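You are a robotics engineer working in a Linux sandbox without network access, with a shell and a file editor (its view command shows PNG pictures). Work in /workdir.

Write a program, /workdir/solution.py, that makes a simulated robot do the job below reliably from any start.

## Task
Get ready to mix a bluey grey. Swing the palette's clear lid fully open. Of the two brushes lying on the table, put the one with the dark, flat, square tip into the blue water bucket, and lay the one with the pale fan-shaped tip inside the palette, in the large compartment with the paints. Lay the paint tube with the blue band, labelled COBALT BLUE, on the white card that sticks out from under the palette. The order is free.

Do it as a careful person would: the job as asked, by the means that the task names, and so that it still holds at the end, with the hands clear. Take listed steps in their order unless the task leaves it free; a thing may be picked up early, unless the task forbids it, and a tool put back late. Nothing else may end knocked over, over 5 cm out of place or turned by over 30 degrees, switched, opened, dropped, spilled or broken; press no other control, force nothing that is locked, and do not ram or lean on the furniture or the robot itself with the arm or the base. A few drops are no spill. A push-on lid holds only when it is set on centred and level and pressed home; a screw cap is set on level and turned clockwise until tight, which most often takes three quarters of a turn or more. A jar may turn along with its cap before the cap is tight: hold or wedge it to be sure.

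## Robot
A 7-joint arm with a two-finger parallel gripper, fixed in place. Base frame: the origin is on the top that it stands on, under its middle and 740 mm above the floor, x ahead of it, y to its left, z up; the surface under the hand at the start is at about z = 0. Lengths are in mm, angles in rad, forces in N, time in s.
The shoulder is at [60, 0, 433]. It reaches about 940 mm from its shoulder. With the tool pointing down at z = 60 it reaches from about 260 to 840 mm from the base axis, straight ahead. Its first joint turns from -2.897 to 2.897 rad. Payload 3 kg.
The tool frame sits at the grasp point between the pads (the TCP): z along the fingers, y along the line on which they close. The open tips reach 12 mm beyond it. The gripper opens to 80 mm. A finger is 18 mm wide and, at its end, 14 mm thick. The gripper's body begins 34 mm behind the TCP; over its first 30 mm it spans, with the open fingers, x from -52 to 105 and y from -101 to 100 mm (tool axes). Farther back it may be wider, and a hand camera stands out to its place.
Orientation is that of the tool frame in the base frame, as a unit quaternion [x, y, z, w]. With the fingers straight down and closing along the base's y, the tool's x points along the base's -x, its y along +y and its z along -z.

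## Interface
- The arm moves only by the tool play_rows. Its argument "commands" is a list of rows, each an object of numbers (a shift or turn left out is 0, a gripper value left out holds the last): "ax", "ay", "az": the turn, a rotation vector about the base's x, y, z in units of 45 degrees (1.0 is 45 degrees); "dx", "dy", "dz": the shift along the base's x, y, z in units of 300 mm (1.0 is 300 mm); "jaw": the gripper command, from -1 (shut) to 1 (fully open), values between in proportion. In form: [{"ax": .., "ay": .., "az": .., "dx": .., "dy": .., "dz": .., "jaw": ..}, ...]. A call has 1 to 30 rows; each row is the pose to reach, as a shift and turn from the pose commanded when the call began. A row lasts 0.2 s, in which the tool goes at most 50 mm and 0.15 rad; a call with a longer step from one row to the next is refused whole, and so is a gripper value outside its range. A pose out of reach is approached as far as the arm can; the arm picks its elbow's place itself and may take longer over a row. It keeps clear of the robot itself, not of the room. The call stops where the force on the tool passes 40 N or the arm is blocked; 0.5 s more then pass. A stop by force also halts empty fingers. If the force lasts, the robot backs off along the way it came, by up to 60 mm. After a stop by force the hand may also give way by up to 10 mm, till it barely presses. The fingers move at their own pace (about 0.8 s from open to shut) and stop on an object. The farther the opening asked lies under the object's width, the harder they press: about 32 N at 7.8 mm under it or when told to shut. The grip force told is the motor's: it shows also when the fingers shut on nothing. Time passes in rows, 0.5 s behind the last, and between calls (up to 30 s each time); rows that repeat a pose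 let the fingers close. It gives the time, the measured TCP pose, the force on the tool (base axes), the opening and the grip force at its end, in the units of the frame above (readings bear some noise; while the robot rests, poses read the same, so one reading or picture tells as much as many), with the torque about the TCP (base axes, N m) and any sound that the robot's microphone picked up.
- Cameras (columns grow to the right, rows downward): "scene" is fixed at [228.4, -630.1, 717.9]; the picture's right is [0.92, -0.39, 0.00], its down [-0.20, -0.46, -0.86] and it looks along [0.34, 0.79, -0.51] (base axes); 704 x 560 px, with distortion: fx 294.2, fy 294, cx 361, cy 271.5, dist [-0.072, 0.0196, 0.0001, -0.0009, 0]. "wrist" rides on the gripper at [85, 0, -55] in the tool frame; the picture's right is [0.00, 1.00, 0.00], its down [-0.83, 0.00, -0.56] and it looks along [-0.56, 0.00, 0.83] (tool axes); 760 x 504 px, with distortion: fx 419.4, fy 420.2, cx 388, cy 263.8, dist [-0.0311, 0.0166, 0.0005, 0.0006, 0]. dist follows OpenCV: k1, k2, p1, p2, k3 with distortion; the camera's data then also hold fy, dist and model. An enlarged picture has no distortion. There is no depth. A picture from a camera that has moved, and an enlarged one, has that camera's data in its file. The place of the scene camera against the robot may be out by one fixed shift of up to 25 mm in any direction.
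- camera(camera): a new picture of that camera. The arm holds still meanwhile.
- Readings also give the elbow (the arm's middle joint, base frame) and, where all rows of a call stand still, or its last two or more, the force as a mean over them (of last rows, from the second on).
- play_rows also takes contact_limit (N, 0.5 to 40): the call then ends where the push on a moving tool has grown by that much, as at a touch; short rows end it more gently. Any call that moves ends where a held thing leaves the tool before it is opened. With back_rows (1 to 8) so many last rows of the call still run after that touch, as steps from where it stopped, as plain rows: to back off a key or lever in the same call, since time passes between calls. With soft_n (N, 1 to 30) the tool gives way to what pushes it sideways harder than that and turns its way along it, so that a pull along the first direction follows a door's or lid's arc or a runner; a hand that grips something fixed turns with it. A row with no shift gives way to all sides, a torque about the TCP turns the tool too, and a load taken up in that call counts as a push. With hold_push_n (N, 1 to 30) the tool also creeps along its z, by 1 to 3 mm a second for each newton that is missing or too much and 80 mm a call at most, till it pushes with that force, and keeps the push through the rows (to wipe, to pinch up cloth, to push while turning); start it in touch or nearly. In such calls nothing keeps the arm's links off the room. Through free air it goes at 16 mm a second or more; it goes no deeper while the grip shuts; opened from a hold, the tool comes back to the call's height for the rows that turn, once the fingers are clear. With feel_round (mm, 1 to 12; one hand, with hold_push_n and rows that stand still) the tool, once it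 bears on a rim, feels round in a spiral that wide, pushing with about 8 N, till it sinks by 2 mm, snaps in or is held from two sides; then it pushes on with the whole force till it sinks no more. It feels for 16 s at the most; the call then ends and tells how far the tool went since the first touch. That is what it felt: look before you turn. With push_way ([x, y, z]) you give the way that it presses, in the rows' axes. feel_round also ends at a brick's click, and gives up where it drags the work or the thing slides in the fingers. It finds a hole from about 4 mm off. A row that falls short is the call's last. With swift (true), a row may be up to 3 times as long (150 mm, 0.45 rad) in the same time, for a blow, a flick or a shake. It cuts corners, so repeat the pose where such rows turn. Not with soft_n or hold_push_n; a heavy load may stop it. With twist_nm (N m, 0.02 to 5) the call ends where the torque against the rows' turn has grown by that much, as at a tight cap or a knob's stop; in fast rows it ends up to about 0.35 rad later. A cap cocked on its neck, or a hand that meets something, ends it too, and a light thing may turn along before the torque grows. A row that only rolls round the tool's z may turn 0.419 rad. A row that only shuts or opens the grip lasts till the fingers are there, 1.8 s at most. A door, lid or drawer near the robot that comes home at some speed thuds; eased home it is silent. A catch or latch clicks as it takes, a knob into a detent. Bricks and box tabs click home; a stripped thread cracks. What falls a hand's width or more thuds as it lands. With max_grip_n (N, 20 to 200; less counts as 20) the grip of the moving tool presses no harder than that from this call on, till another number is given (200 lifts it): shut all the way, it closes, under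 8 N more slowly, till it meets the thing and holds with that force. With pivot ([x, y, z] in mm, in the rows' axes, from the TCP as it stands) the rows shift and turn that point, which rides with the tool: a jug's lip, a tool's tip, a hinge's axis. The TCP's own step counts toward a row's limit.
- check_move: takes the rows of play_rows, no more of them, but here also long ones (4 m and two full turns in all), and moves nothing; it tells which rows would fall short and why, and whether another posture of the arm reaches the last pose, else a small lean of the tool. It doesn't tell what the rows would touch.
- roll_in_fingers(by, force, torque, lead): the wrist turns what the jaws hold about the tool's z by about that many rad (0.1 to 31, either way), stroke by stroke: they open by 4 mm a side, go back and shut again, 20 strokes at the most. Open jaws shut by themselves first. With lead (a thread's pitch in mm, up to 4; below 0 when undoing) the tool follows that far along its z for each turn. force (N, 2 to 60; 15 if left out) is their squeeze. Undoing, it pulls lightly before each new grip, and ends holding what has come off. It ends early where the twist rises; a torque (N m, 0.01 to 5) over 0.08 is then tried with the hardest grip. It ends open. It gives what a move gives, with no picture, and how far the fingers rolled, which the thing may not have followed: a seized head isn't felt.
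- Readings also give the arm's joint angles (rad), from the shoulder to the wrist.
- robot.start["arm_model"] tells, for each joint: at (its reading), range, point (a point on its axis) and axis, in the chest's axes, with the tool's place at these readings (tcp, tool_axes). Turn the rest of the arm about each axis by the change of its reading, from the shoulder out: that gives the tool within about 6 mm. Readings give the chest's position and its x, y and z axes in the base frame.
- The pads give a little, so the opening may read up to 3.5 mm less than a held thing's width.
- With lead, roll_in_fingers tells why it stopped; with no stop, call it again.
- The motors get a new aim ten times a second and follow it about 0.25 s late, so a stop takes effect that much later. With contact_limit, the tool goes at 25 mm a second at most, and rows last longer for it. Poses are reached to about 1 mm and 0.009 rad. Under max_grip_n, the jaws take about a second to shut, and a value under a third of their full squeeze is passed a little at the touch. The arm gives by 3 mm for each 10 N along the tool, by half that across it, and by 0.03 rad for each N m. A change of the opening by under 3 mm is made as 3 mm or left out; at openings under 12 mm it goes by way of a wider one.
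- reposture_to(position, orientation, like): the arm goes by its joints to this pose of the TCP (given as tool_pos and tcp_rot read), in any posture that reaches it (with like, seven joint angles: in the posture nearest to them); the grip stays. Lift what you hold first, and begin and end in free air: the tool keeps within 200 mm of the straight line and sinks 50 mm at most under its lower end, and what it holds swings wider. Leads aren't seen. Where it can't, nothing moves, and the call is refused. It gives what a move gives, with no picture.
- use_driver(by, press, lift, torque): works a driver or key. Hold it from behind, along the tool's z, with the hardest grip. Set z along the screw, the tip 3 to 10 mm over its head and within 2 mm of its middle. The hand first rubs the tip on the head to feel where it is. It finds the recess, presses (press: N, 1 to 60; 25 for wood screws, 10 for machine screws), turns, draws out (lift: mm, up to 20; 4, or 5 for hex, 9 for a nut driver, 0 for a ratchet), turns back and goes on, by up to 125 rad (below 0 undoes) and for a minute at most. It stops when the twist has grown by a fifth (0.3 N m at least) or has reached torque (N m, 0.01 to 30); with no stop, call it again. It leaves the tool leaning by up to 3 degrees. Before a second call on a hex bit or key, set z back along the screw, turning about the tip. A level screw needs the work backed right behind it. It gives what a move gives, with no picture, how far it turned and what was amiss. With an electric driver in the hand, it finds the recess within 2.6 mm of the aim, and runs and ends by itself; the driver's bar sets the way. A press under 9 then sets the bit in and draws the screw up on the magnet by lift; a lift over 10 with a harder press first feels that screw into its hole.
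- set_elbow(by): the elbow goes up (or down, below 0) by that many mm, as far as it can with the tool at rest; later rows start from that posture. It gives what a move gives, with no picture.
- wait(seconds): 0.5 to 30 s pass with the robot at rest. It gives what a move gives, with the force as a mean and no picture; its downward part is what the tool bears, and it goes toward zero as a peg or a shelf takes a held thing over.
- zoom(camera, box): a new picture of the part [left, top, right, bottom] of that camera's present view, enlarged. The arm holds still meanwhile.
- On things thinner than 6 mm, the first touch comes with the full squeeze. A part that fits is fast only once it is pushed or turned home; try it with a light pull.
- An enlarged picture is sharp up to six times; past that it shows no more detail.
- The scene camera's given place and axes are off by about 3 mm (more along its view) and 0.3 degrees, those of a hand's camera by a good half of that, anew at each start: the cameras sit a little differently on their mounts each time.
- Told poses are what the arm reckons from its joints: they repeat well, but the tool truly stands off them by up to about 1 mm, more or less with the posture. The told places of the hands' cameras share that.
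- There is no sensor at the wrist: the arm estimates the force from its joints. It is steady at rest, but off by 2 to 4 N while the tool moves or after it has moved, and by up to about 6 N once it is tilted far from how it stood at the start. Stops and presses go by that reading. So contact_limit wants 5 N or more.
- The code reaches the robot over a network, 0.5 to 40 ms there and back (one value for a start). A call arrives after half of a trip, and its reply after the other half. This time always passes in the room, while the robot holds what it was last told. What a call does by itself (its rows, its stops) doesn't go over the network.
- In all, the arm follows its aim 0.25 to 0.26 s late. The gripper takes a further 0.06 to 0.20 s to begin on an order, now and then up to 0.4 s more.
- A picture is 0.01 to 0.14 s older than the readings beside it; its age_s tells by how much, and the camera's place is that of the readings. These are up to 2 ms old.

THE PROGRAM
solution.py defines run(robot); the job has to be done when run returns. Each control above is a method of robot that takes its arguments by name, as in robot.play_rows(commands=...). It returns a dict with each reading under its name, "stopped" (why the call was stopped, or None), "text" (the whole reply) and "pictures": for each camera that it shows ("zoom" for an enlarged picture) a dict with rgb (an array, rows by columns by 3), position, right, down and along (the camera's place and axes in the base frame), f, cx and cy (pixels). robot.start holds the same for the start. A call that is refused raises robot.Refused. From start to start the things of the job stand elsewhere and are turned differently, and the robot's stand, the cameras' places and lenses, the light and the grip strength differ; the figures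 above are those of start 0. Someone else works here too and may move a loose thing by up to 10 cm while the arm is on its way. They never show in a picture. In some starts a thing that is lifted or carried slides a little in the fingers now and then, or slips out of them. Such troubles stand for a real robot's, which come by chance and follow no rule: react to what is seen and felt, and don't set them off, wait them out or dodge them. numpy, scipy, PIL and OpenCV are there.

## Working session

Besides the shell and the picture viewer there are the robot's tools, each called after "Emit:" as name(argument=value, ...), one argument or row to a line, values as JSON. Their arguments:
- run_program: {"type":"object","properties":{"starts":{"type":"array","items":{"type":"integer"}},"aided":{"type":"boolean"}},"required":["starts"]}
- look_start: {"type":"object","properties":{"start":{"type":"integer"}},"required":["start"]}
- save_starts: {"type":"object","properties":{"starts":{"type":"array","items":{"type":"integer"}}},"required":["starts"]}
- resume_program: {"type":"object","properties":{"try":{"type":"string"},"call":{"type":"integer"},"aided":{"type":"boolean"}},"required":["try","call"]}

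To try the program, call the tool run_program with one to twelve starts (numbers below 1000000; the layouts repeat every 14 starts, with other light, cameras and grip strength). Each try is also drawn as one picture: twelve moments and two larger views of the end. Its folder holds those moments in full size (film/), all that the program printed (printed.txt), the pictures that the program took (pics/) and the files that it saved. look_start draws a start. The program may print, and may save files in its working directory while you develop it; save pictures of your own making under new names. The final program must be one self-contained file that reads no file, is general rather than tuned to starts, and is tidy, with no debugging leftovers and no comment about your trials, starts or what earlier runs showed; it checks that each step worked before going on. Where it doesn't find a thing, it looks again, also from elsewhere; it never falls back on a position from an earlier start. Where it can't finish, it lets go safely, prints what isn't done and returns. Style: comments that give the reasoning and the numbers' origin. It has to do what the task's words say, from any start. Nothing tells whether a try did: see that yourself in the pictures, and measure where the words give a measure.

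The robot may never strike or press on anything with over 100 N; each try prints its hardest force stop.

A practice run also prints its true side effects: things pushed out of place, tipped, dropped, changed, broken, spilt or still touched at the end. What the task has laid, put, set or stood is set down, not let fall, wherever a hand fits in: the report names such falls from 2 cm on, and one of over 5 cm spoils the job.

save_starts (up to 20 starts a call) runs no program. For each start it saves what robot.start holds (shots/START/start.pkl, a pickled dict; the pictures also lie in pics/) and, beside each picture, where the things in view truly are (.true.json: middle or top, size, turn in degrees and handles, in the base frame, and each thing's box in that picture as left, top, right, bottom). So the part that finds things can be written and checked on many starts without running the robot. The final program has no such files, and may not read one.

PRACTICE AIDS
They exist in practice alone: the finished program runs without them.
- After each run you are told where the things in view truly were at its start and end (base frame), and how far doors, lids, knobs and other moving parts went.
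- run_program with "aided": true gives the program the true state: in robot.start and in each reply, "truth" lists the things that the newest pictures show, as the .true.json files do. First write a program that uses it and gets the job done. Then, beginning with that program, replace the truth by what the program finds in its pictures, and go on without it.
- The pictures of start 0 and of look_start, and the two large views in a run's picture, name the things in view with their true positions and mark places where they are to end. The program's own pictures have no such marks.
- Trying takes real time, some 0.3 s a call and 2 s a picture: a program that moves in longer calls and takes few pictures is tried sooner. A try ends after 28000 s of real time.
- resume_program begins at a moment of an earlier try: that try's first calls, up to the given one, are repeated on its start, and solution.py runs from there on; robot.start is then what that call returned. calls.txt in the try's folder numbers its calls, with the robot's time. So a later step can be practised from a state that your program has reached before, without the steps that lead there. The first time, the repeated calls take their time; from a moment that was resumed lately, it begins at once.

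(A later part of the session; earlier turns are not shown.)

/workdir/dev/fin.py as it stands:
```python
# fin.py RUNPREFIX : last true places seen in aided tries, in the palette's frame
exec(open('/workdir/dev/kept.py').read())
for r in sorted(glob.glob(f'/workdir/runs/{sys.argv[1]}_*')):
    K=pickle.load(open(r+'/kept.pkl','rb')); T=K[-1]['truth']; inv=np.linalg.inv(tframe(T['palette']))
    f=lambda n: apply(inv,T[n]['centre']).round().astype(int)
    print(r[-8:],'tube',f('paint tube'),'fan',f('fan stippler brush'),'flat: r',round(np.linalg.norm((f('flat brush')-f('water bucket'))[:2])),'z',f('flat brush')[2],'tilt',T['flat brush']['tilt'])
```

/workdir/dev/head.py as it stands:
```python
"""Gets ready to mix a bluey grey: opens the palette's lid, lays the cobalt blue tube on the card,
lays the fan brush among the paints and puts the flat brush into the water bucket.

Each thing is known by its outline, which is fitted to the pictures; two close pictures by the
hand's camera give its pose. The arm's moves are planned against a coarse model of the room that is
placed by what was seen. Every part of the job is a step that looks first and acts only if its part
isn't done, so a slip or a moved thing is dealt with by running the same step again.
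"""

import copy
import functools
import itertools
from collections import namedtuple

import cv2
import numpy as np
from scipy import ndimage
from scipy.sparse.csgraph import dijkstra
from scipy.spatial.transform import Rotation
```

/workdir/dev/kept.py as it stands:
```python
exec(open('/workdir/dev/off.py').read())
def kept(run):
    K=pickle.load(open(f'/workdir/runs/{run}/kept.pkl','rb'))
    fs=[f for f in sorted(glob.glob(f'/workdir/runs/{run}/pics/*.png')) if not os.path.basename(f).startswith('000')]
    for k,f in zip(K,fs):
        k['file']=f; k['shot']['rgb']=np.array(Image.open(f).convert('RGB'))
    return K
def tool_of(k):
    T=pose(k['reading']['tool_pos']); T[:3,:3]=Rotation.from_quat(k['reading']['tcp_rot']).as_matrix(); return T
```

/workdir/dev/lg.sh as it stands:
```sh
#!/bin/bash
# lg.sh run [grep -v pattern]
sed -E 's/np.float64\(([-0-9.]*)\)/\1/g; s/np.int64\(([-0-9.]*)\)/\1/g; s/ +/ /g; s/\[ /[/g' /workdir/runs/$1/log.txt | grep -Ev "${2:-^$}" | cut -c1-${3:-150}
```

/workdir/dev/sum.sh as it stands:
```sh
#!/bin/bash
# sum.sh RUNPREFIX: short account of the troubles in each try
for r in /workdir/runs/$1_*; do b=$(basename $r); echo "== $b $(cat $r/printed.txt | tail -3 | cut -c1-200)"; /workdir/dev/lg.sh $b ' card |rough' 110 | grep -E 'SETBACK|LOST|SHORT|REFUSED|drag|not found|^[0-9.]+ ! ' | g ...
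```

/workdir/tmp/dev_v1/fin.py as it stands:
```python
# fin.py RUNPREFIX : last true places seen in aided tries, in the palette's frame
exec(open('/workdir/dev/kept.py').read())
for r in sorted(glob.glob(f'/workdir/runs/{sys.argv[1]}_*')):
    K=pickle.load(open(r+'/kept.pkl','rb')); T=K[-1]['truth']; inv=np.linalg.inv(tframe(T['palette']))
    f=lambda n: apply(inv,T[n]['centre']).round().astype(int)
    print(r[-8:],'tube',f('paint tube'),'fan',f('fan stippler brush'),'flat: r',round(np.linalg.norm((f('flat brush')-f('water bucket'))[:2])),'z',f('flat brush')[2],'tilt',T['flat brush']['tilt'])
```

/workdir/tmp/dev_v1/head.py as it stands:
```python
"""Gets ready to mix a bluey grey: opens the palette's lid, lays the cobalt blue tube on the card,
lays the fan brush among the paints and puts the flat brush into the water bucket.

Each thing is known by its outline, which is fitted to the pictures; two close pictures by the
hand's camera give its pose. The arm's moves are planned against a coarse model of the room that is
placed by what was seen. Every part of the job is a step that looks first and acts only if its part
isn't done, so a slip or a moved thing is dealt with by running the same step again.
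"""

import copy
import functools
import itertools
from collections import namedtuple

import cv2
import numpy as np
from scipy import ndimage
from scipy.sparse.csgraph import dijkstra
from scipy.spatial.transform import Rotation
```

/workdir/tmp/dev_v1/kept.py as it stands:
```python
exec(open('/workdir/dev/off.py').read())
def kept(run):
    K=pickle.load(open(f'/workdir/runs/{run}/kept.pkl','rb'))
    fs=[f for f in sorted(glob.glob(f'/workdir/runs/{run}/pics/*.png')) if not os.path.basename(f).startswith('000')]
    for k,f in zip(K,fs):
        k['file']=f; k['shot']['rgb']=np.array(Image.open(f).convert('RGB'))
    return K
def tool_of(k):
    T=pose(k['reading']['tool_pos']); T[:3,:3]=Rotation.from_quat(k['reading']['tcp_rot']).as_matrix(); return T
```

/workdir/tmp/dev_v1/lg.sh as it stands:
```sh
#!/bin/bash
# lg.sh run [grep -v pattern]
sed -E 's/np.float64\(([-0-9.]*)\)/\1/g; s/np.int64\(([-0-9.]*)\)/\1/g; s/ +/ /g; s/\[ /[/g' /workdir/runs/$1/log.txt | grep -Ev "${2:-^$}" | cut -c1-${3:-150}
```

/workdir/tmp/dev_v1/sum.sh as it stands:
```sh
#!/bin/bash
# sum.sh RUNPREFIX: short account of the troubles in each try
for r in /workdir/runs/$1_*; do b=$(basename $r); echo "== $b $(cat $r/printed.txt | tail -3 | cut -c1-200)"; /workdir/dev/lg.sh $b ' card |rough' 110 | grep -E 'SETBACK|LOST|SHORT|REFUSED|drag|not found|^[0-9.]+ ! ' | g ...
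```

Emit:
run_program(
  starts=[207,208,209,210,211,212,213,220,234],
  aided=true,
)

```text
start 207: the program ran to its end; ended at 247 s after 182 calls; force stops 0; side effects: none; picture: runs/036_start207/film.png
truly, at the start (base frame, mm): palette lid middle [834.0, -256.0, 197.0], turned to 0.3 degrees (shut 0.0, open 109.0); flat brush middle [686.0, -467.0, 5.0], turned -178.0 degrees; water bucket middle [1094.0, -413.0, 93.0], turned -130.0 degrees; fan stippler brush middle [328.0, -399.0, 4.0], turned 20.0 degrees; palette top [836.0, -253.0, 158.0], turned -130.0 degrees; paint tube middle [477.0, -53.0, 8.0], turned -135.0 degrees; test board middle [807.0, -234.0, 151.0], turned -130.0 degrees
truly, at the end (base frame, mm): palette lid middle [953.0, -115.0, 265.0], turned to 109.0 degrees (shut 0.0, open 109.0); water bucket middle [1094.0, -413.0, 93.0], turned -130.0 degrees; fan stippler brush middle [837.0, -243.0, 162.0], turned -39.0 degrees; palette top [836.0, -252.0, 158.0], turned -131.0 degrees; paint tube middle [682.0, -129.0, 161.0], turned -40.0 degrees; test board middle [807.0, -234.0, 151.0], turned -130.0 degrees; rigger brush middle [931.0, -349.0, 174.0], turned 49.0 degrees; palette middle [836.0, -252.0, 169.0], turned -131.0 degrees; round brush middle [931.0, -334.0, 161.0], turned 49.0 degrees; detail brush middle [943.0, -350.0, 161.0], turned 49.0 degrees; easel frame middle [1112.0, -151.0, 537.0], turned to 0.0 degrees (shut 0.0, open 7.0); upper paint drawer middle [796.0, -252.0, 95.0], slid to 0.0 (shut 0.0, open 155.0); tube cap middle [647.0, -171.0, 168.0], turned -40.0 degrees; canvas middle [1104.0, -174.0, 638.0], turned -130.0 degrees; paint chest middle [817.0, -227.0, 74.0], turned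 -130.0 degrees; lower paint drawer middle [796.0, -252.0, 29.0], slid to 0.0 (shut 0.0, open 155.0)
truly, parts that move: palette lid turns from 0 (shut) to 109 (open) degrees: 0.3 at the start, 0.3 to 109 on the way, 109 at the end; easel frame turns from 0 (shut) to 7 (open) degrees: 0 at the start, 0 to 0 on the way, 0 at the end; upper paint drawer slides from 0 (shut) to 155 (open) mm: 0 at the start, 0 to 0 on the way, 0 at the end; lower paint drawer slides from 0 (shut) to 155 (open) mm: 0 at the start, 0 to 0 on the way, 0 at the end; bucket handle turns from -36 (shut) to 100 (open) degrees: -36 at the start, -36 to -36 on the way, -36 at the end

start 208: the program ran to its end; ended at 336 s after 230 calls; force stops 0; side effects: none; picture: runs/036_start208/film.png
truly, at the start (base frame, mm): palette lid middle [622.0, -43.0, 197.0], turned to 0.3 degrees (shut 0.0, open 109.0); flat brush middle [503.0, -221.0, 5.0], turned -52.0 degrees; water bucket middle [891.0, -215.0, 93.0], turned -46.0 degrees; fan stippler brush middle [356.0, -302.0, 4.0], turned -150.0 degrees; palette top [624.0, -41.0, 158.0], turned -130.0 degrees; paint tube middle [265.0, 159.0, 8.0], turned -135.0 degrees; test board middle [595.0, -22.0, 151.0], turned -130.0 degrees
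truly, at the end (base frame, mm): palette lid middle [741.0, 96.0, 265.0], turned to 109.0 degrees (shut 0.0, open 109.0); flat brush middle [822.0, -221.0, 101.0], turned 16.0 degrees; water bucket middle [891.0, -215.0, 93.0], turned -46.0 degrees; fan stippler brush middle [626.0, -31.0, 162.0], turned -38.0 degrees; palette top [624.0, -41.0, 158.0], turned -130.0 degrees; paint tube middle [470.0, 86.0, 161.0], turned -42.0 degrees; test board middle [595.0, -22.0, 151.0], turned -130.0 degrees; canvas middle [892.0, 38.0, 638.0], turned -130.0 degrees; easel frame middle [900.0, 61.0, 537.0], turned to 0.0 degrees (shut 0.0, open 7.0); rigger brush middle [720.0, -138.0, 174.0], turned 50.0 degrees; detail brush middle [732.0, -138.0, 161.0], turned 50.0 degrees; round brush middle [720.0, -123.0, 161.0], turned 50.0 degrees; palette middle [624.0, -41.0, 169.0], turned -130.0 degrees
truly, parts that move: palette lid turns from 0 (shut) to 109 (open) degrees: 0.3 at the start, 0.3 to 109 on the way, 109 at the end; easel frame turns from 0 (shut) to 7 (open) degrees: 0 at the start, 0 to 0 on the way, 0 at the end; upper paint drawer slides from 0 (shut) to 155 (open) mm: 0 at the start, 0 to 0 on the way, 0 at the end; lower paint drawer slides from 0 (shut) to 155 (open) mm: 0 at the start, 0 to 0 on the way, 0 at the end; bucket handle turns from -36 (shut) to 100 (open) degrees: -36 at the start, -36 to -36 on the way, -36 at the end; water mister trigger turns from 0 (shut) to 20 (open) degrees: -0 at the start, -0 to -0 on the way, -0 at the end

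start 209: the program ran to its end; ended at 231 s after 150 calls; force stops 0; side effects: none; picture: runs/036_start209/film.png
truly, at the start (base frame, mm): palette lid middle [421.0, 409.0, 197.0], turned to 0.3 degrees (shut 0.0, open 109.0); flat brush middle [423.0, 173.0, 5.0], turned 15.0 degrees; water bucket middle [727.0, 518.0, 93.0], turned -3.0 degrees; fan stippler brush middle [279.0, 24.0, 4.0], turned -176.0 degrees; palette top [420.0, 412.0, 158.0], turned -85.0 degrees; paint tube middle [25.0, 300.0, 8.0], turned -90.0 degrees; test board middle [387.0, 405.0, 151.0], turned -85.0 degrees
truly, at the end (base frame, mm): palette lid middle [406.0, 592.0, 265.0], turned to 109.0 degrees (shut 0.0, open 109.0); flat brush middle [715.0, 444.0, 102.0], turned 91.0 degrees; water bucket middle [727.0, 518.0, 93.0], turned -3.0 degrees; fan stippler brush middle [413.0, 419.0, 162.0], turned 5.0 degrees; palette top [420.0, 412.0, 158.0], turned -85.0 degrees; paint tube middle [222.0, 382.0, 161.0], turned -177.0 degrees; test board middle [387.0, 405.0, 151.0], turned -85.0 degrees; easel frame middle [544.0, 680.0, 537.0], turned to 0.0 degrees (shut 0.0, open 7.0); canvas middle [554.0, 657.0, 638.0], turned -85.0 degrees; rigger brush middle [556.0, 411.0, 174.0], turned 95.0 degrees; round brush middle [546.0, 422.0, 161.0], turned 95.0 degrees; detail brush middle [565.0, 420.0, 161.0], turned 95.0 degrees; palette middle [420.0, 412.0, 169.0], turned -85.0 degrees; upper paint drawer middle [390.0, 385.0, 95.0], slid to 0.0 (shut 0.0, open 155.0)
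truly, parts that move: palette lid turns from 0 (shut) to 109 (open) degrees: 0.3 at the start, 0.3 to 109 on the way, 109 at the end; easel frame turns from 0 (shut) to 7 (open) degrees: 0 at the start, 0 to 0 on the way, 0 at the end; upper paint drawer slides from 0 (shut) to 155 (open) mm: 0 at the start, 0 to 0 on the way, 0 at the end; bucket handle turns from -36 (shut) to 100 (open) degrees: -36 at the start, -36 to -36 on the way, -36 at the end; lower paint drawer slides from 0 (shut) to 155 (open) mm: 0 at the start, 0 to 0 on the way, 0 at the end; water mister trigger turns from 0 (shut) to 20 (open) degrees: -0 at the start, -0 to -0 on the way, -0 at the end

start 210: the program ran to its end; ended at 226 s after 156 calls; force stops 0; side effects: none; picture: runs/036_start210/film.png
truly, at the start (base frame, mm): palette lid middle [587.0, -8.0, 197.0], turned to 0.3 degrees (shut 0.0, open 109.0); flat brush middle [613.0, -454.0, 5.0], turned -56.0 degrees; water bucket middle [798.0, -251.0, 93.0], turned -124.0 degrees; fan stippler brush middle [250.0, -115.0, 4.0], turned 7.0 degrees; palette top [588.0, -6.0, 158.0], turned -130.0 degrees; paint tube middle [230.0, 194.0, 8.0], turned -135.0 degrees; test board middle [560.0, 13.0, 151.0], turned -130.0 degrees
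truly, at the end (base frame, mm): palette lid middle [706.0, 132.0, 265.0], turned to 109.0 degrees (shut 0.0, open 109.0); flat brush middle [733.0, -267.0, 100.0], turned 31.0 degrees; water bucket middle [798.0, -251.0, 93.0], turned -124.0 degrees; fan stippler brush middle [590.0, 5.0, 162.0], turned -38.0 degrees; palette top [589.0, -6.0, 158.0], turned -130.0 degrees; paint tube middle [432.0, 118.0, 161.0], turned -41.0 degrees; test board middle [561.0, 13.0, 151.0], turned -130.0 degrees; rigger brush middle [685.0, -102.0, 174.0], turned 50.0 degrees; detail brush middle [697.0, -103.0, 161.0], turned 50.0 degrees; round brush middle [685.0, -87.0, 161.0], turned 50.0 degrees; palette middle [589.0, -6.0, 169.0], turned -130.0 degrees
truly, parts that move: palette lid turns from 0 (shut) to 109 (open) degrees: 0.3 at the start, 0.3 to 109 on the way, 109 at the end; easel frame turns from 0 (shut) to 7 (open) degrees: 0 at the start, 0 to 0 on the way, 0 at the end; upper paint drawer slides from 0 (shut) to 155 (open) mm: 0 at the start, 0 to 0 on the way, 0 at the end; lower paint drawer slides from 0 (shut) to 155 (open) mm: 0 at the start, 0 to 0 on the way, 0 at the end; bucket handle turns from -36 (shut) to 100 (open) degrees: -36 at the start, -36 to -36 on the way, -36 at the end

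start 211: the program ran to its end; ended at 292 s after 185 calls; force stops 0; side effects: none; picture: runs/036_start211/film.png
truly, at the start (base frame, mm): palette lid middle [622.0, -44.0, 197.0], turned to 0.3 degrees (shut 0.0, open 109.0); flat brush middle [519.0, -379.0, 5.0], turned 119.0 degrees; water bucket middle [878.0, -218.0, 93.0], turned -139.0 degrees; fan stippler brush middle [155.0, -175.0, 4.0], turned -116.0 degrees; palette top [624.0, -41.0, 158.0], turned -130.0 degrees; paint tube middle [265.0, 159.0, 8.0], turned -135.0 degrees; test board middle [595.0, -22.0, 151.0], turned -130.0 degrees; strut wing nut middle [773.0, 256.0, 363.0], turned to 0.0 degrees (shut 0.0, open 180.0)
truly, at the end (base frame, mm): palette lid middle [741.0, 96.0, 265.0], turned to 109.0 degrees (shut 0.0, open 109.0); flat brush middle [909.0, -265.0, 97.0], turned 128.0 degrees; water bucket middle [878.0, -218.0, 93.0], turned -139.0 degrees; fan stippler brush middle [628.0, -35.0, 162.0], turned -36.0 degrees; palette top [624.0, -41.0, 158.0], turned -130.0 degrees; paint tube middle [470.0, 84.0, 161.0], turned -41.0 degrees; test board middle [595.0, -22.0, 151.0], turned -130.0 degrees; rigger brush middle [720.0, -138.0, 174.0], turned 50.0 degrees; detail brush middle [732.0, -138.0, 161.0], turned 50.0 degrees; round brush middle [720.0, -123.0, 161.0], turned 50.0 degrees; canvas middle [892.0, 38.0, 638.0], turned -130.0 degrees; easel frame middle [900.0, 61.0, 537.0], turned to 0.0 degrees (shut 0.0, open 7.0); palette middle [624.0, -41.0, 169.0], turned -130.0 degrees
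truly, parts that move: palette lid turns from 0 (shut) to 109 (open) degrees: 0.3 at the start, 0.3 to 109 on the way, 109 at the end; strut wing nut turns from 0 (shut) to 180 (open) degrees: 0 at the start, 0 to 0 on the way, 0 at the end; easel frame turns from 0 (shut) to 7 (open) degrees: 0 at the start, 0 to 0 on the way, 0 at the end; upper paint drawer slides from 0 (shut) to 155 (open) mm: 0 at the start, 0 to 0 on the way, 0 at the end; lower paint drawer slides from 0 (shut) to 155 (open) mm: 0 at the start, 0 to 0 on the way, 0 at the end; bucket handle turns from -36 (shut) to 100 (open) degrees: -36 at the start, -36 to -36 on the way, -36 at the end

start 212: the program ran to its end; ended at 210 s after 135 calls; force stops 0; side effects: none; picture: runs/036_start212/film.png
truly, at the start (base frame, mm): palette lid middle [622.0, -44.0, 197.0], turned to 0.3 degrees (shut 0.0, open 109.0); flat brush middle [657.0, -518.0, 5.0], turned 17.0 degrees; water bucket middle [882.0, -201.0, 93.0], turned -130.0 degrees; fan stippler brush middle [390.0, -350.0, 4.0], turned 53.0 degrees; palette top [624.0, -41.0, 158.0], turned -130.0 degrees; paint tube middle [265.0, 159.0, 8.0], turned -135.0 degrees; test board middle [595.0, -22.0, 151.0], turned -130.0 degrees
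truly, at the end (base frame, mm): palette lid middle [741.0, 96.0, 265.0], turned to 109.0 degrees (shut 0.0, open 109.0); flat brush middle [813.0, -212.0, 100.0], turned 20.0 degrees; water bucket middle [882.0, -201.0, 93.0], turned -130.0 degrees; fan stippler brush middle [623.0, -32.0, 162.0], turned -38.0 degrees; palette top [624.0, -41.0, 158.0], turned -130.0 degrees; paint tube middle [470.0, 85.0, 161.0], turned -41.0 degrees; test board middle [595.0, -22.0, 151.0], turned -130.0 degrees; rigger brush middle [720.0, -138.0, 174.0], turned 50.0 degrees; detail brush middle [732.0, -139.0, 161.0], turned 50.0 degrees; canvas middle [892.0, 38.0, 638.0], turned -130.0 degrees; round brush middle [720.0, -123.0, 161.0], turned 50.0 degrees; easel frame middle [900.0, 61.0, 537.0], turned to 0.0 degrees (shut 0.0, open 7.0); palette middle [624.0, -41.0, 169.0], turned -130.0 degrees
truly, parts that move: palette lid turns from 0 (shut) to 109 (open) degrees: 0.3 at the start, 0.3 to 109 on the way, 109 at the end; strut wing nut turns from 0 (shut) to 180 (open) degrees: 0 at the start, 0 to 0 on the way, 0 at the end; easel frame turns from 0 (shut) to 7 (open) degrees: 0 at the start, 0 to 0 on the way, 0 at the end; upper paint drawer slides from 0 (shut) to 155 (open) mm: 0 at the start, 0 to 0 on the way, 0 at the end; lower paint drawer slides from 0 (shut) to 155 (open) mm: 0 at the start, 0 to 0 on the way, 0 at the end; bucket handle turns from -36 (shut) to 100 (open) degrees: -36 at the start, -36 to -36 on the way, -36 at the end

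start 213: the program ran to its end; ended at 272 s after 182 calls; force stops 0; side effects: none; picture: runs/036_start213/film.png
truly, at the start (base frame, mm): palette lid middle [409.0, -471.0, 197.0], turned to 0.3 degrees (shut 0.0, open 109.0); flat brush middle [87.0, -666.0, 5.0], turned 175.0 degrees; water bucket middle [481.0, -766.0, 93.0], turned -175.0 degrees; fan stippler brush middle [-3.0, -326.0, 4.0], turned 66.0 degrees; palette top [412.0, -471.0, 158.0], turned -175.0 degrees; paint tube middle [300.0, -76.0, 8.0], turned -180.0 degrees; test board middle [405.0, -437.0, 151.0], turned -175.0 degrees; rigger brush middle [412.0, -606.0, 187.0], turned 5.0 degrees; canvas middle [657.0, -604.0, 638.0], turned -175.0 degrees; palette middle [412.0, -471.0, 169.0], turned -175.0 degrees; easel frame middle [679.0, -594.0, 537.0], turned to 0.0 degrees (shut 0.0, open 7.0)
truly, at the end (base frame, mm): palette lid middle [591.0, -456.0, 265.0], turned to 109.0 degrees (shut 0.0, open 109.0); flat brush middle [429.0, -730.0, 99.0], turned -45.0 degrees; water bucket middle [481.0, -766.0, 93.0], turned -175.0 degrees; fan stippler brush middle [417.0, -461.0, 162.0], turned -82.0 degrees; palette top [412.0, -470.0, 158.0], turned -175.0 degrees; paint tube middle [390.0, -272.0, 161.0], turned -87.0 degrees; test board middle [405.0, -437.0, 151.0], turned -175.0 degrees; canvas middle [657.0, -604.0, 638.0], turned -175.0 degrees; easel frame middle [679.0, -594.0, 537.0], turned to 0.0 degrees (shut 0.0, open 7.0); rigger brush middle [411.0, -606.0, 174.0], turned 5.0 degrees; detail brush middle [419.0, -616.0, 161.0], turned 5.0 degrees; round brush middle [422.0, -596.0, 161.0], turned 5.0 degrees; palette middle [412.0,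 -470.0, 169.0], turned -175.0 degrees
truly, parts that move: palette lid turns from 0 (shut) to 109 (open) degrees: 0.3 at the start, 0.3 to 109 on the way, 109 at the end; easel frame turns from 0 (shut) to 7 (open) degrees: 0 at the start, 0 to 0 on the way, 0 at the end; upper paint drawer slides from 0 (shut) to 155 (open) mm: 0 at the start, 0 to 0 on the way, 0 at the end; lower paint drawer slides from 0 (shut) to 155 (open) mm: 0 at the start, 0 to 0 on the way, 0 at the end; bucket handle turns from -36 (shut) to 100 (open) degrees: -36 at the start, -36 to -36 on the way, -36 at the end

start 220: the program ran to its end; ended at 208 s after 134 calls; force stops 0; side effects: none; picture: runs/036_start220/film.png
truly, at the start (base frame, mm): palette lid middle [409.0, -571.0, 197.0], turned to 0.3 degrees (shut 0.0, open 109.0); flat brush middle [90.0, -623.0, 5.0], turned -41.0 degrees; water bucket middle [481.0, -866.0, 93.0], turned -175.0 degrees; fan stippler brush middle [73.0, -281.0, 4.0], turned 152.0 degrees; palette top [412.0, -571.0, 158.0], turned -175.0 degrees; paint tube middle [300.0, -176.0, 8.0], turned -180.0 degrees; test board middle [405.0, -537.0, 151.0], turned -175.0 degrees
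truly, at the end (base frame, mm): palette lid middle [592.0, -556.0, 265.0], turned to 109.0 degrees (shut 0.0, open 109.0); flat brush middle [428.0, -840.0, 98.0], turned -16.0 degrees; water bucket middle [481.0, -866.0, 93.0], turned -175.0 degrees; fan stippler brush middle [421.0, -568.0, 162.0], turned -84.0 degrees; palette top [412.0, -571.0, 158.0], turned -175.0 degrees; paint tube middle [391.0, -376.0, 161.0], turned -86.0 degrees; test board middle [405.0, -537.0, 151.0], turned -175.0 degrees; canvas middle [657.0, -704.0, 638.0], turned -175.0 degrees; easel frame middle [679.0, -694.0, 537.0], turned to 0.0 degrees (shut 0.0, open 7.0); rigger brush middle [411.0, -707.0, 174.0], turned 5.0 degrees; round brush middle [422.0, -696.0, 161.0], turned 5.0 degrees; detail brush middle [420.0, -716.0, 161.0], turned 5.0 degrees; palette middle [412.0, -571.0, 169.0], turned -175.0 degrees
truly, parts that move: palette lid turns from 0 (shut) to 109 (open) degrees: 0.3 at the start, 0.3 to 109 on the way, 109 at the end; strut wing nut turns from 0 (shut) to 180 (open) degrees: 0 at the start, 0 to 0 on the way, 0 at the end; upper paint drawer slides from 0 (shut) to 155 (open) mm: 0 at the start, 0 to 0 on the way, 0 at the end; easel frame turns from 0 (shut) to 7 (open) degrees: 0 at the start, 0 to 0 on the way, 0 at the end; lower paint drawer slides from 0 (shut) to 155 (open) mm: 0 at the start, 0 to 0 on the way, 0 at the end; bucket handle turns from -36 (shut) to 100 (open) degrees: -36 at the start, -36 to -36 on the way, -36 at the end

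start 234: the program ran to its end; ended at 222 s after 147 calls; force stops 0; side effects: none; picture: runs/036_start234/film.png
truly, at the start (base frame, mm): palette lid middle [409.0, -571.0, 197.0], turned to 0.3 degrees (shut 0.0, open 109.0); flat brush middle [91.0, -623.0, 5.0], turned -41.0 degrees; water bucket middle [481.0, -866.0, 93.0], turned -175.0 degrees; fan stippler brush middle [74.0, -281.0, 4.0], turned 152.0 degrees; palette top [412.0, -570.0, 158.0], turned -175.0 degrees; paint tube middle [300.0, -175.0, 8.0], turned -180.0 degrees; test board middle [405.0, -537.0, 151.0], turned -175.0 degrees
truly, at the end (base frame, mm): palette lid middle [592.0, -556.0, 265.0], turned to 109.0 degrees (shut 0.0, open 109.0); flat brush middle [428.0, -837.0, 98.0], turned -15.0 degrees; water bucket middle [481.0, -866.0, 93.0], turned -175.0 degrees; fan stippler brush middle [420.0, -563.0, 162.0], turned -85.0 degrees; palette top [413.0, -571.0, 158.0], turned -175.0 degrees; paint tube middle [393.0, -372.0, 161.0], turned -87.0 degrees; test board middle [405.0, -537.0, 151.0], turned -175.0 degrees; canvas middle [657.0, -704.0, 638.0], turned -175.0 degrees; easel frame middle [680.0, -694.0, 537.0], turned to 0.0 degrees (shut 0.0, open 7.0); rigger brush middle [412.0, -707.0, 174.0], turned 5.0 degrees; round brush middle [423.0, -696.0, 161.0], turned 5.0 degrees; detail brush middle [421.0, -716.0, 161.0], turned 5.0 degrees; palette middle [413.0, -571.0, 169.0], turned -175.0 degrees
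truly, parts that move: palette lid turns from 0 (shut) to 109 (open) degrees: 0.3 at the start, 0.3 to 109 on the way, 109 at the end; easel frame turns from 0 (shut) to 7 (open) degrees: 0 at the start, 0 to 0 on the way, 0 at the end; upper paint drawer slides from 0 (shut) to 155 (open) mm: 0 at the start, 0 to 0 on the way, 0 at the end; lower paint drawer slides from 0 (shut) to 155 (open) mm: 0 at the start, 0 to 0 on the way, 0 at the end; water mister trigger turns from 0 (shut) to 20 (open) degrees: -0 at the start, -0 to -0 on the way, -0 at the end
```

```bash
cd /workdir; r=$(ls runs | tail -1 | cut -c1-3); dev/sum.sh $r; python3 dev/fin.py $r
```

```text
== 036_start207 
141.7 flat the fingers came down on something;
== 036_start208 
35.6 not found paint tube [];141.4 flat MOVED;171.0 drag False 1.39 [528. -179. 20.] [0.59 0.45 -0.67] -0.1;244.9 flat SLIP;
== 036_start209 
53.8 drag False -2.42 [34. 267. 20.] [0.01 -0.57 -0.82] -1.3;
== 036_start210 
89.8 fan MOVED;
== 036_start211 
115.9 fan SLIP;158.6 flat the fingers did not get hold of it;201.2 flat SLIP;
== 036_start212 

== 036_start213 
39.0 not found paint tube [];102.8 fan the fingers came down on something;
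== 036_start220 

== 036_start234 

start207 tube [   9 -197  161] fan [ -7  -5 162] flat: r 6 z 61 tilt 34
start208 tube [   3 -200  161] fan [ -9  -5 162] flat: r 69 z 101 tilt 106
start209 tube [  14 -200  161] fan [ -8  -6 162] flat: r 74 z 102 tilt 103
start210 tube [   7 -200  161] fan [ -9  -6 162] flat: r 67 z 100 tilt 108
start211 tube [   4 -198  161] fan [ -7  -1 162] flat: r 56 z 97 tilt 67
start212 tube [   4 -199  161] fan [ -6  -7 162] flat: r 70 z 100 tilt 107
start213 tube [   6 -199  161] fan [ -6  -9 162] flat: r 63 z 99 tilt 110
start220 tube [   5 -196  161] fan [ -9  -2 162] flat: r 60 z 98 tilt 112
start234 tube [   4 -200  161] fan [ -8  -7 162] flat: r 61 z 98 tilt 111
```

```bash
cd /workdir; f() { dev/lg.sh $1 ' card |rough| tray |dip gap|bucket 0' 130 | awk -v a=$2 -v b=$3 '$1>=a && $1<=b'; echo; }; f 036_start211 135 300; f 036_start207 120 175; f 036_start213 85 135
```

```text
137.3 found flat brush 0.73 err [0 -1 -1] yaw 0 pitch 1/0
137.3 bring flat brush (3, 2.78, 2.54)
152.9 MOVE flat br [519 -379 5] -> [581 -362 5] 123.0 0
158.6 shut flat brush -0.9 0.0 18.5
158.6 SETBACK dip_flat the fingers did not get hold of it
174.2 found flat brush 0.76 err [-2 -1 0] yaw -0 pitch -0/0
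174.2 bring flat brush (4, 3.52, 3.05)
195.7 shut flat brush -1.2 4.8 23.2
201.2 ! the held thing left the tool; the commanded pose is now the {'heard': 'thud'} [561.8, -436.3, 99.3] [-1.1, -0.8, -1.2] 0.0
201.2 SETBACK dip_flat it slipped out of the fingers
213.3 found flat brush 0.74 err [-1 -1 0] yaw 0 pitch 0/0
213.3 bring flat brush (4, 2.51, 3.05)
232.0 shut flat brush -1.0 5.0 22.7
244.4 bucket again 0.47 0.41 [-8. -2.]
262.4 lowered 0.6 err [-1 0 2] yaw 1 pitch -84/86
263.3 MOVE flat br [897 -240 120] -> [909 -265 97] 128.0 67
279.8 lid seen 107 0.4
285.5 found paint tube 0.61 err [-3 2 0] yaw 4 pitch 5/82
289.4 found fan brush 0.77 err [-4 1 0] yaw -0 pitch 0/0

122.8 found fan brush 0.67 err [-1 0 0] yaw -1 pitch 1/0
131.0 found flat brush 0.78 err [3 -1 3] yaw -1 pitch 0/0
131.0 bring flat brush None
137.8 MOVE flat br [686 -467 5] -> [628 -457 5] -178.0 0
140.3 MOVE flat br [628 -457 5] -> [601 -453 4] -179.0 1
141.7 SETBACK dip_flat the fingers came down on something
155.4 found flat brush 0.73 err [1 0 -2] yaw -0 pitch -1/0
155.4 bring flat brush None
167.2 confirm 0.62 0.71 0.62 0 err [1 0 -1] yaw -0 pitch 0/0
168.4 shut flat brush -0.3 8.7 38.0

89.5 found paint tube 0.58 err [0 2 2] yaw 3 pitch 6/82
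94.5 found fan brush 0.71 err [-1 0 -1] yaw 0 pitch 1/0
94.5 bring fan brush (2, 2.21, 1.1)
99.4 MOVE fan sti [-3 -326 4] -> [-27 -365 4] 66.0 0
101.7 MOVE fan sti [-27 -365 4] -> [-47 -396 5] 66.0 2
102.8 SETBACK lay_fan the fingers came down on something
110.7 found fan brush 0.56 err [0 0 -1] yaw 0 pitch 1/0
110.7 bring fan brush (0, 1.68, 1.18)
121.8 confirm 0.52 0.7 0.52 0 err [0 0 0] yaw 0 pitch 0/0
123.0 shut fan brush -0.4 7.6 39.9
```

```bash
cd /workdir; python3 dev/final.py /workdir/solution.py; cp solution.py tmp/final_v2.py; grep -n -E "open\(|pickle| log\(|truth|DEV|print" solution.py; sed -n '/def flat_plans/,/def rim_plans/p' solution.py
```

```text
2033 lines
2020:        print(f"Nothing is done, as {trouble}.")
2032:            print(f"Not done: {part}, as {trouble}.")
    def flat_plans(self, hold):
        """The hand is wider than the bucket's mouth, so only part of it dips in. Of many random
        poses of the brush, those are kept in which it all fits, with the tip near the bottom."""
        random, count = np.random.default_rng(0), 12000
        gap = 8 + 100 * random.random(count) ** 2
        lean, turn, roll, around = (random.random((4, count)).T * (0.8, 7, 7, 7)).T
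        brushes = np.tile(np.eye(4), (count, 1, 1))
        angles = np.c_[turn, np.pi / 2 - lean, roll]
        brushes[:, :3, :3] = Rotation.from_euler("ZYX", angles).as_matrix()
        off_centre = 65 * np.sqrt(random.random(count))
        tips = np.c_[off_centre * np.cos(around), off_centre * np.sin(around), BUCKET_FLOOR_Z + gap]
        brushes[:, :3, 3] = self.survey.bucket[:3, 3] + tips - BRUSH * brushes[:, :3, 0]
        tools = brushes @ np.linalg.inv(hold)
        # The brush may lie a few degrees off in the pads, so its tip needs more room.
        brush = self.flat.balls(hold)
        brush[:, 3] += self.flat.body[:, 0] / 25
        carried = np.vstack([hand_balls(20), brush])
        stretch = np.linalg.norm(tools[:, :3, 3] - 210 * tools[:, :3, 2]
                                 - self.arm.kinematics.shoulder, axis=1)
        costs = gap / 12 + np.maximum(0, stretch - 680) / 60
        chosen = np.nonzero(stretch < 800)[0]
        near = tools[chosen]
        points = carried[:, :3] @ near[:, :3, :3].transpose(0, 2, 1) + near[:, None, :3, 3]
        gaps = self.room.distance(points, {"bucket", "chest", "card", "easel"}) - carried[:, 3]
        chosen = chosen[gaps.min(axis=1) > 8]
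        chosen = chosen[np.argsort(costs[chosen])]
        for batch, centring in itertools.product((chosen[:80], chosen[80::4][:120]), (1, 0.4)):
            tracks = [self.dip_track(tools[n], hold, centring) for n in batch]
            cost = costs[batch] + 1 - centring
            plans = self.handling.plans(tracks, cost, carried, ignore=("table",), berth=6)
            if plans:
                ways = [(lead + plan.track, cost[plan.index] + extra) for plan in plans[:12]
                        for lead, extra in self.leads_in(plan.track[0], hold)]
                return self.handling.plans(*zip(*ways), carried, ignore=("table",), berth=6)
        return []

    def leads_in(self, entry, hold):
        """Ways to come to the dip's first pose, and their costs. The brush best comes level and
        tip first, and is turned upright about its balance only over the mouth: wherever it may
        slip, it then falls either in, or flat and within reach."""
        balance = hold @ pose((BALANCE, 0, 0))
        upright, parts = entry @ balance, np.arange(7) / 7
        outward = bearing(self.survey.bucket[:3, 3] - self.arm.kinematics.shoulder)
        for aside in (35, -35, 60, -60):      # straight outward takes more roll than the wrist has
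            lying = pose(turn=UP * (outward + rad(aside)))
            turn = turn_between(lying, upright)
            yield ([pose(upright[:3, 3], turn * part) @ lying @ np.linalg.inv(balance)
                    for part in parts], abs(aside) / 100)
        yield [entry] * len(parts), 2.5

    def rim_plans(self, hold):
```

Emit:
run_program(
  starts=[240,241,242,243,244,245,246],
  aided=false,
)

```text
start 240: the program ran to its end; ended at 257 s after 175 calls; force stops 0; side effects: none; picture: runs/037_start240/film.png
truly, at the start (base frame, mm): palette lid middle [622.0, -43.0, 197.0], turned to 0.3 degrees (shut 0.0, open 109.0); flat brush middle [657.0, -518.0, 5.0], turned 17.0 degrees; water bucket middle [882.0, -201.0, 93.0], turned -130.0 degrees; fan stippler brush middle [390.0, -350.0, 4.0], turned 53.0 degrees; palette top [624.0, -41.0, 158.0], turned -130.0 degrees; paint tube middle [265.0, 159.0, 8.0], turned -135.0 degrees; test board middle [595.0, -22.0, 151.0], turned -130.0 degrees; strut wing nut middle [773.0, 256.0, 363.0], turned to 0.0 degrees (shut 0.0, open 180.0)
truly, at the end (base frame, mm): palette lid middle [740.0, 96.0, 265.0], turned to 109.0 degrees (shut 0.0, open 109.0); flat brush middle [811.0, -212.0, 101.0], turned 18.0 degrees; water bucket middle [882.0, -201.0, 93.0], turned -130.0 degrees; fan stippler brush middle [625.0, -33.0, 162.0], turned -39.0 degrees; palette top [624.0, -41.0, 158.0], turned -130.0 degrees; paint tube middle [461.0, 75.0, 161.0], turned 138.0 degrees; test board middle [595.0, -22.0, 151.0], turned -130.0 degrees; rigger brush middle [720.0, -138.0, 174.0], turned 50.0 degrees; detail brush middle [732.0, -138.0, 161.0], turned 50.0 degrees; canvas middle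 [892.0, 38.0, 638.0], turned -130.0 degrees; round brush middle [720.0, -123.0, 161.0], turned 50.0 degrees; easel frame middle [900.0, 61.0, 537.0], turned to 0.0 degrees (shut 0.0, open 7.0); palette middle [624.0, -41.0, 169.0], turned -130.0 degrees
truly, parts that move: palette lid turns from 0 (shut) to 109 (open) degrees: 0.3 at the start, 0.3 to 109 on the way, 109 at the end; strut wing nut turns from 0 (shut) to 180 (open) degrees: 0 at the start, 0 to 0 on the way, 0 at the end; easel frame turns from 0 (shut) to 7 (open) degrees: 0 at the start, 0 to 0 on the way, 0 at the end; upper paint drawer slides from 0 (shut) to 155 (open) mm: 0 at the start, 0 to 0 on the way, 0 at the end; lower paint drawer slides from 0 (shut) to 155 (open) mm: 0 at the start, 0 to 0 on the way, 0 at the end; bucket handle turns from -36 (shut) to 100 (open) degrees: -36 at the start, -36 to -36 on the way, -36 at the end

start 241: the program ran to its end; ended at 304 s after 210 calls; force stops 0; side effects: none; picture: runs/037_start241/film.png
truly, at the start (base frame, mm): palette lid middle [409.0, -471.0, 197.0], turned to 0.3 degrees (shut 0.0, open 109.0); flat brush middle [87.0, -666.0, 5.0], turned 175.0 degrees; water bucket middle [481.0, -766.0, 93.0], turned -175.0 degrees; fan stippler brush middle [-3.0, -326.0, 4.0], turned 66.0 degrees; palette top [412.0, -470.0, 158.0], turned -175.0 degrees; paint tube middle [300.0, -75.0, 8.0], turned -180.0 degrees; test board middle [405.0, -437.0, 151.0], turned -175.0 degrees
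truly, at the end (base frame, mm): palette lid middle [592.0, -456.0, 265.0], turned to 109.0 degrees (shut 0.0, open 109.0); flat brush middle [426.0, -740.0, 98.0], turned -34.0 degrees; water bucket middle [481.0, -766.0, 93.0], turned -175.0 degrees; fan stippler brush middle [414.0, -467.0, 162.0], turned -82.0 degrees; palette top [412.0, -470.0, 158.0], turned -175.0 degrees; paint tube middle [391.0, -270.0, 161.0], turned -86.0 degrees; test board middle [405.0, -437.0, 151.0], turned -175.0 degrees; canvas middle [657.0, -604.0, 638.0], turned -175.0 degrees; easel frame middle [680.0, -594.0, 537.0], turned to 0.0 degrees (shut 0.0, open 7.0); rigger brush middle [412.0, -606.0, 174.0], turned 5.0 degrees; detail brush middle [420.0, -616.0, 161.0], turned 5.0 degrees; round brush middle [422.0, -596.0, 161.0], turned 5.0 degrees; palette middle [412.0, -470.0, 169.0], turned -175.0 degrees
truly, parts that move: palette lid turns from 0 (shut) to 109 (open) degrees: 0.3 at the start, 0.3 to 109 on the way, 109 at the end; easel frame turns from 0 (shut) to 7 (open) degrees: 0 at the start, 0 to 0 on the way, 0 at the end; upper paint drawer slides from 0 (shut) to 155 (open) mm: 0 at the start, 0 to 0 on the way, 0 at the end; bucket handle turns from -36 (shut) to 100 (open) degrees: -36 at the start, -36 to -36 on the way, -36 at the end; lower paint drawer slides from 0 (shut) to 155 (open) mm: 0 at the start, 0 to 0 on the way, 0 at the end

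start 242: the program ran to its end; ended at 250 s after 165 calls; force stops 0; side effects: none; picture: runs/037_start242/film.png
truly, at the start (base frame, mm): palette lid middle [622.0, -43.0, 197.0], turned to 0.3 degrees (shut 0.0, open 109.0); flat brush middle [674.0, -498.0, 5.0], turned -179.0 degrees; water bucket middle [882.0, -201.0, 93.0], turned -130.0 degrees; fan stippler brush middle [212.0, -271.0, 4.0], turned 45.0 degrees; palette top [624.0, -41.0, 158.0], turned -130.0 degrees; paint tube middle [265.0, 159.0, 8.0], turned -135.0 degrees; test board middle [595.0, -22.0, 151.0], turned -130.0 degrees
truly, at the end (base frame, mm): palette lid middle [741.0, 97.0, 265.0], turned to 109.0 degrees (shut 0.0, open 109.0); water bucket middle [882.0, -201.0, 93.0], turned -130.0 degrees; fan stippler brush middle [627.0, -29.0, 162.0], turned -40.0 degrees; palette top [624.0, -41.0, 158.0], turned -130.0 degrees; paint tube middle [470.0, 83.0, 161.0], turned -42.0 degrees; test board middle [595.0, -22.0, 151.0], turned -130.0 degrees; canvas middle [892.0, 38.0, 638.0], turned -130.0 degrees; easel frame middle [900.0, 61.0, 537.0], turned to 0.0 degrees (shut 0.0, open 7.0); rigger brush middle [720.0, -137.0, 174.0], turned 50.0 degrees; round brush middle [720.0, -123.0, 161.0], turned 50.0 degrees; detail brush middle [732.0, -138.0, 161.0], turned 50.0 degrees; palette middle [624.0, -41.0, 169.0], turned -130.0 degrees
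truly, parts that move: palette lid turns from 0 (shut) to 109 (open) degrees: 0.3 at the start, 0.3 to 109 on the way, 109 at the end; easel frame turns from 0 (shut) to 7 (open) degrees: 0 at the start, 0 to 0 on the way, 0 at the end; upper paint drawer slides from 0 (shut) to 155 (open) mm: 0 at the start, 0 to 0 on the way, 0 at the end; lower paint drawer slides from 0 (shut) to 155 (open) mm: 0 at the start, 0 to 0 on the way, 0 at the end; bucket handle turns from -36 (shut) to 100 (open) degrees: -36 at the start, -36 to -36 on the way, -36 at the end

start 243: the program ran to its end; ended at 219 s after 144 calls; force stops 0; side effects: none; picture: runs/037_start243/film.png
truly, at the start (base frame, mm): palette lid middle [409.0, -471.0, 197.0], turned to 0.3 degrees (shut 0.0, open 109.0); flat brush middle [91.0, -551.0, 5.0], turned 148.0 degrees; water bucket middle [342.0, -774.0, 93.0], turned -88.0 degrees; fan stippler brush middle [94.0, -311.0, 4.0], turned 171.0 degrees; palette top [412.0, -471.0, 158.0], turned -175.0 degrees; paint tube middle [300.0, -76.0, 8.0], turned -180.0 degrees; test board middle [405.0, -437.0, 151.0], turned -175.0 degrees; canvas middle [657.0, -604.0, 638.0], turned -175.0 degrees; easel frame middle [679.0, -594.0, 537.0], turned to 0.0 degrees (shut 0.0, open 7.0)
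truly, at the end (base frame, mm): palette lid middle [592.0, -456.0, 265.0], turned to 109.0 degrees (shut 0.0, open 109.0); flat brush middle [272.0, -753.0, 102.0], turned -33.0 degrees; water bucket middle [342.0, -774.0, 93.0], turned -88.0 degrees; fan stippler brush middle [420.0, -464.0, 162.0], turned -84.0 degrees; palette top [412.0, -471.0, 158.0], turned -175.0 degrees; paint tube middle [392.0, -272.0, 161.0], turned -87.0 degrees; test board middle [405.0, -437.0, 151.0], turned -175.0 degrees; rigger brush middle [412.0, -607.0, 174.0], turned 5.0 degrees; detail brush middle [420.0, -616.0, 161.0], turned 5.0 degrees; round brush middle [422.0, -596.0, 161.0], turned 5.0 degrees
truly, parts that move: palette lid turns from 0 (shut) to 109 (open) degrees: 0.3 at the start, 0.3 to 109 on the way, 109 at the end; easel frame turns from 0 (shut) to 7 (open) degrees: 0 at the start, 0 to 0 on the way, 0 at the end; upper paint drawer slides from 0 (shut) to 155 (open) mm: 0 at the start, 0 to 0 on the way, 0 at the end; bucket handle turns from -36 (shut) to 100 (open) degrees: -36 at the start, -36 to -36 on the way, -36 at the end; lower paint drawer slides from 0 (shut) to 155 (open) mm: 0 at the start, 0 to 0 on the way, 0 at the end

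start 244: the program ran to its end; ended at 245 s after 167 calls; force stops 0; side effects: none; picture: runs/037_start244/film.png
truly, at the start (base frame, mm): palette lid middle [622.0, -43.0, 197.0], turned to 0.3 degrees (shut 0.0, open 109.0); flat brush middle [633.0, -358.0, 5.0], turned -53.0 degrees; water bucket middle [882.0, -201.0, 93.0], turned -130.0 degrees; fan stippler brush middle [285.0, -152.0, 4.0], turned 168.0 degrees; palette top [624.0, -41.0, 158.0], turned -130.0 degrees; paint tube middle [265.0, 159.0, 8.0], turned -135.0 degrees; test board middle [595.0, -22.0, 151.0], turned -130.0 degrees
truly, at the end (base frame, mm): palette lid middle [741.0, 97.0, 265.0], turned to 109.0 degrees (shut 0.0, open 109.0); flat brush middle [812.0, -211.0, 101.0], turned 19.0 degrees; water bucket middle [882.0, -201.0, 93.0], turned -130.0 degrees; fan stippler brush middle [624.0, -31.0, 162.0], turned -37.0 degrees; palette top [624.0, -41.0, 158.0], turned -130.0 degrees; paint tube middle [469.0, 84.0, 161.0], turned -42.0 degrees; test board middle [595.0, -22.0, 151.0], turned -130.0 degrees; canvas middle [892.0, 38.0, 638.0], turned -130.0 degrees; easel frame middle [900.0, 61.0, 537.0], turned to 0.0 degrees (shut 0.0, open 7.0); rigger brush middle [720.0, -137.0, 174.0], turned 50.0 degrees; round brush middle [720.0, -123.0, 161.0], turned 50.0 degrees; detail brush middle [732.0, -138.0, 161.0], turned 50.0 degrees; palette middle [624.0, -41.0, 169.0], turned -130.0 degrees
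truly, parts that move: palette lid turns from 0 (shut) to 109 (open) degrees: 0.3 at the start, 0.3 to 109 on the way, 109 at the end; easel frame turns from 0 (shut) to 7 (open) degrees: 0 at the start, 0 to 0 on the way, 0 at the end; strut wing nut turns from 0 (shut) to 180 (open) degrees: 0 at the start, 0 to 0 on the way, 0 at the end; upper paint drawer slides from 0 (shut) to 155 (open) mm: 0 at the start, 0 to 0 on the way, 0 at the end; lower paint drawer slides from 0 (shut) to 155 (open) mm: 0 at the start, 0 to 0 on the way, 0 at the end; bucket handle turns from -36 (shut) to 100 (open) degrees: -36 at the start, -36 to -36 on the way, -36 at the end

start 245: the program ran to its end; ended at 251 s after 173 calls; force stops 0; side effects: none; picture: runs/037_start245/film.png
truly, at the start (base frame, mm): palette lid middle [587.0, -8.0, 197.0], turned to 0.3 degrees (shut 0.0, open 109.0); flat brush middle [453.0, -403.0, 5.0], turned 88.0 degrees; water bucket middle [846.0, -166.0, 93.0], turned -130.0 degrees; fan stippler brush middle [265.0, -165.0, 4.0], turned 31.0 degrees; palette top [588.0, -6.0, 158.0], turned -130.0 degrees; paint tube middle [230.0, 194.0, 8.0], turned -135.0 degrees; test board middle [560.0, 13.0, 151.0], turned -130.0 degrees; canvas middle [856.0, 73.0, 638.0], turned -130.0 degrees; easel frame middle [865.0, 96.0, 537.0], turned to 0.0 degrees (shut 0.0, open 7.0)
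truly, at the end (base frame, mm): palette lid middle [706.0, 132.0, 265.0], turned to 109.0 degrees (shut 0.0, open 109.0); flat brush middle [780.0, -180.0, 100.0], turned 27.0 degrees; water bucket middle [846.0, -166.0, 93.0], turned -130.0 degrees; fan stippler brush middle [588.0, 4.0, 162.0], turned -39.0 degrees; palette top [589.0, -6.0, 158.0], turned -130.0 degrees; paint tube middle [427.0, 110.0, 161.0], turned 139.0 degrees; test board middle [560.0, 13.0, 151.0], turned -130.0 degrees; rigger brush middle [685.0, -102.0, 174.0], turned 50.0 degrees; detail brush middle [698.0, -103.0, 161.0], turned 50.0 degrees; canvas middle [856.0, 73.0, 638.0], turned -130.0 degrees; round brush middle [685.0, -87.0, 161.0], turned 50.0 degrees; easel frame middle [865.0, 96.0, 537.0], turned to 0.0 degrees (shut 0.0, open 7.0); palette middle [589.0, -6.0, 169.0], turned -130.0 degrees
truly, parts that move: palette lid turns from 0 (shut) to 109 (open) degrees: 0.3 at the start, 0.3 to 109 on the way, 109 at the end; easel frame turns from 0 (shut) to 7 (open) degrees: 0 at the start, 0 to 0 on the way, 0 at the end; upper paint drawer slides from 0 (shut) to 155 (open) mm: 0 at the start, 0 to 0 on the way, 0 at the end; lower paint drawer slides from 0 (shut) to 155 (open) mm: 0 at the start, 0 to 0 on the way, 0 at the end; bucket handle turns from -36 (shut) to 100 (open) degrees: -36 at the start, -36 to -36 on the way, -36 at the end

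start 246: the program ran to its end; ended at 375 s after 236 calls; force stops 0; side effects: none; picture: runs/037_start246/film.png
truly, at the start (base frame, mm): palette lid middle [622.0, -43.0, 197.0], turned to 0.3 degrees (shut 0.0, open 109.0); flat brush middle [649.0, -427.0, 5.0], turned -49.0 degrees; water bucket middle [819.0, -281.0, 93.0], turned 52.0 degrees; fan stippler brush middle [216.0, -254.0, 4.0], turned -50.0 degrees; palette top [624.0, -41.0, 158.0], turned -130.0 degrees; paint tube middle [265.0, 159.0, 8.0], turned -135.0 degrees; test board middle [595.0, -22.0, 151.0], turned -130.0 degrees
truly, at the end (base frame, mm): palette lid middle [741.0, 97.0, 265.0], turned to 109.0 degrees (shut 0.0, open 109.0); flat brush middle [750.0, -294.0, 101.0], turned 25.0 degrees; water bucket middle [819.0, -281.0, 93.0], turned 52.0 degrees; fan stippler brush middle [627.0, -31.0, 162.0], turned -39.0 degrees; palette top [624.0, -41.0, 158.0], turned -130.0 degrees; paint tube middle [470.0, 86.0, 161.0], turned -41.0 degrees; test board middle [595.0, -22.0, 151.0], turned -130.0 degrees; rigger brush middle [720.0, -138.0, 174.0], turned 50.0 degrees; detail brush middle [733.0, -138.0, 161.0], turned 50.0 degrees; round brush middle [720.0, -123.0, 161.0], turned 50.0 degrees; bucket handle middle [754.0, -229.0, 110.0], turned to -36.0 degrees (shut -36.0, open 100.0); palette middle [624.0, -41.0, 169.0], turned -130.0 degrees
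truly, parts that move: palette lid turns from 0 (shut) to 109 (open) degrees: 0.3 at the start, 0.3 to 109 on the way, 109 at the end; easel frame turns from 0 (shut) to 7 (open) degrees: 0 at the start, 0 to 0 on the way, 0 at the end; upper paint drawer slides from 0 (shut) to 155 (open) mm: 0 at the start, 0 to 0 on the way, 0 at the end; bucket handle turns from -36 (shut) to 100 (open) degrees: -36 at the start, -36 to -36 on the way, -36 at the end; lower paint drawer slides from 0 (shut) to 155 (open) mm: 0 at the start, 0 to 0 on the way, 0 at the end; water mister trigger turns from 0 (shut) to 20 (open) degrees: -0 at the start, -0 to -0 on the way, -0 at the end
```

```bash
cd /workdir; cmp solution.py tmp/final_v2.py && echo same; cat runs/037_*/printed.txt; tail -42 runs/037_start242/calls.txt | tr '\n' ';'; echo; ls runs/037_start242/pics/*.png | tail -16 | xargs -n1 basename | tr '\n' ' '; ls runs/037_start242/film
```

```text
same
124 178.8 s check_move;125 179.9 s play_rows;126 182.4 s play_rows;127 184.5 s play_rows;128 185.2 s play_rows;129 185.2 s camera;130 186.3 s play_rows;131 187.5 s play_rows;132 189.0 s play_rows;133 192.3 s reposture_to;134 193.8 s reposture_to;135 196.0 s reposture_to;136 198.2 s reposture_to;137 199.9 s reposture_to;138 200.9 s reposture_to;139 202.5 s reposture_to;140 202.5 s check_move;141 202.6 s camera;142 209.3 s play_rows;143 219.3 s play_rows;144 221.1 s play_rows;145 222.0 s play_rows;146 223.2 s wait;147 229.7 s play_rows;148 233.6 s play_rows;149 235.7 s reposture_to;150 235.7 s camera;151 236.2 s camera;152 238.5 s reposture_to;153 238.5 s camera;154 240.3 s reposture_to;155 241.7 s reposture_to;156 241.7 s camera;157 243.4 s reposture_to;158 243.4 s camera;159 245.2 s reposture_to;160 245.2 s camera;161 246.9 s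 reposture_to;162 246.9 s camera;163 249.6 s reposture_to;164 249.6 s camera;165 250.1 s camera;
122_wrist.png 139_wrist.png 142_wrist.png 144_wrist.png 145_scene.png 154_wrist.png 168_scene.png 179_wrist.png 180_scene.png 182_wrist.png 185_wrist.png 187_wrist.png 189_wrist.png 191_wrist.png 194_wrist.png 195_scene.png 00_0s.png
01_19s.png
02_42s.png
03_60s.png
04_78s.png
05_98s.png
06_122s.png
07_145s.png
08_168s.png
09_200s.png
10_236s.png
11_250s.png
```

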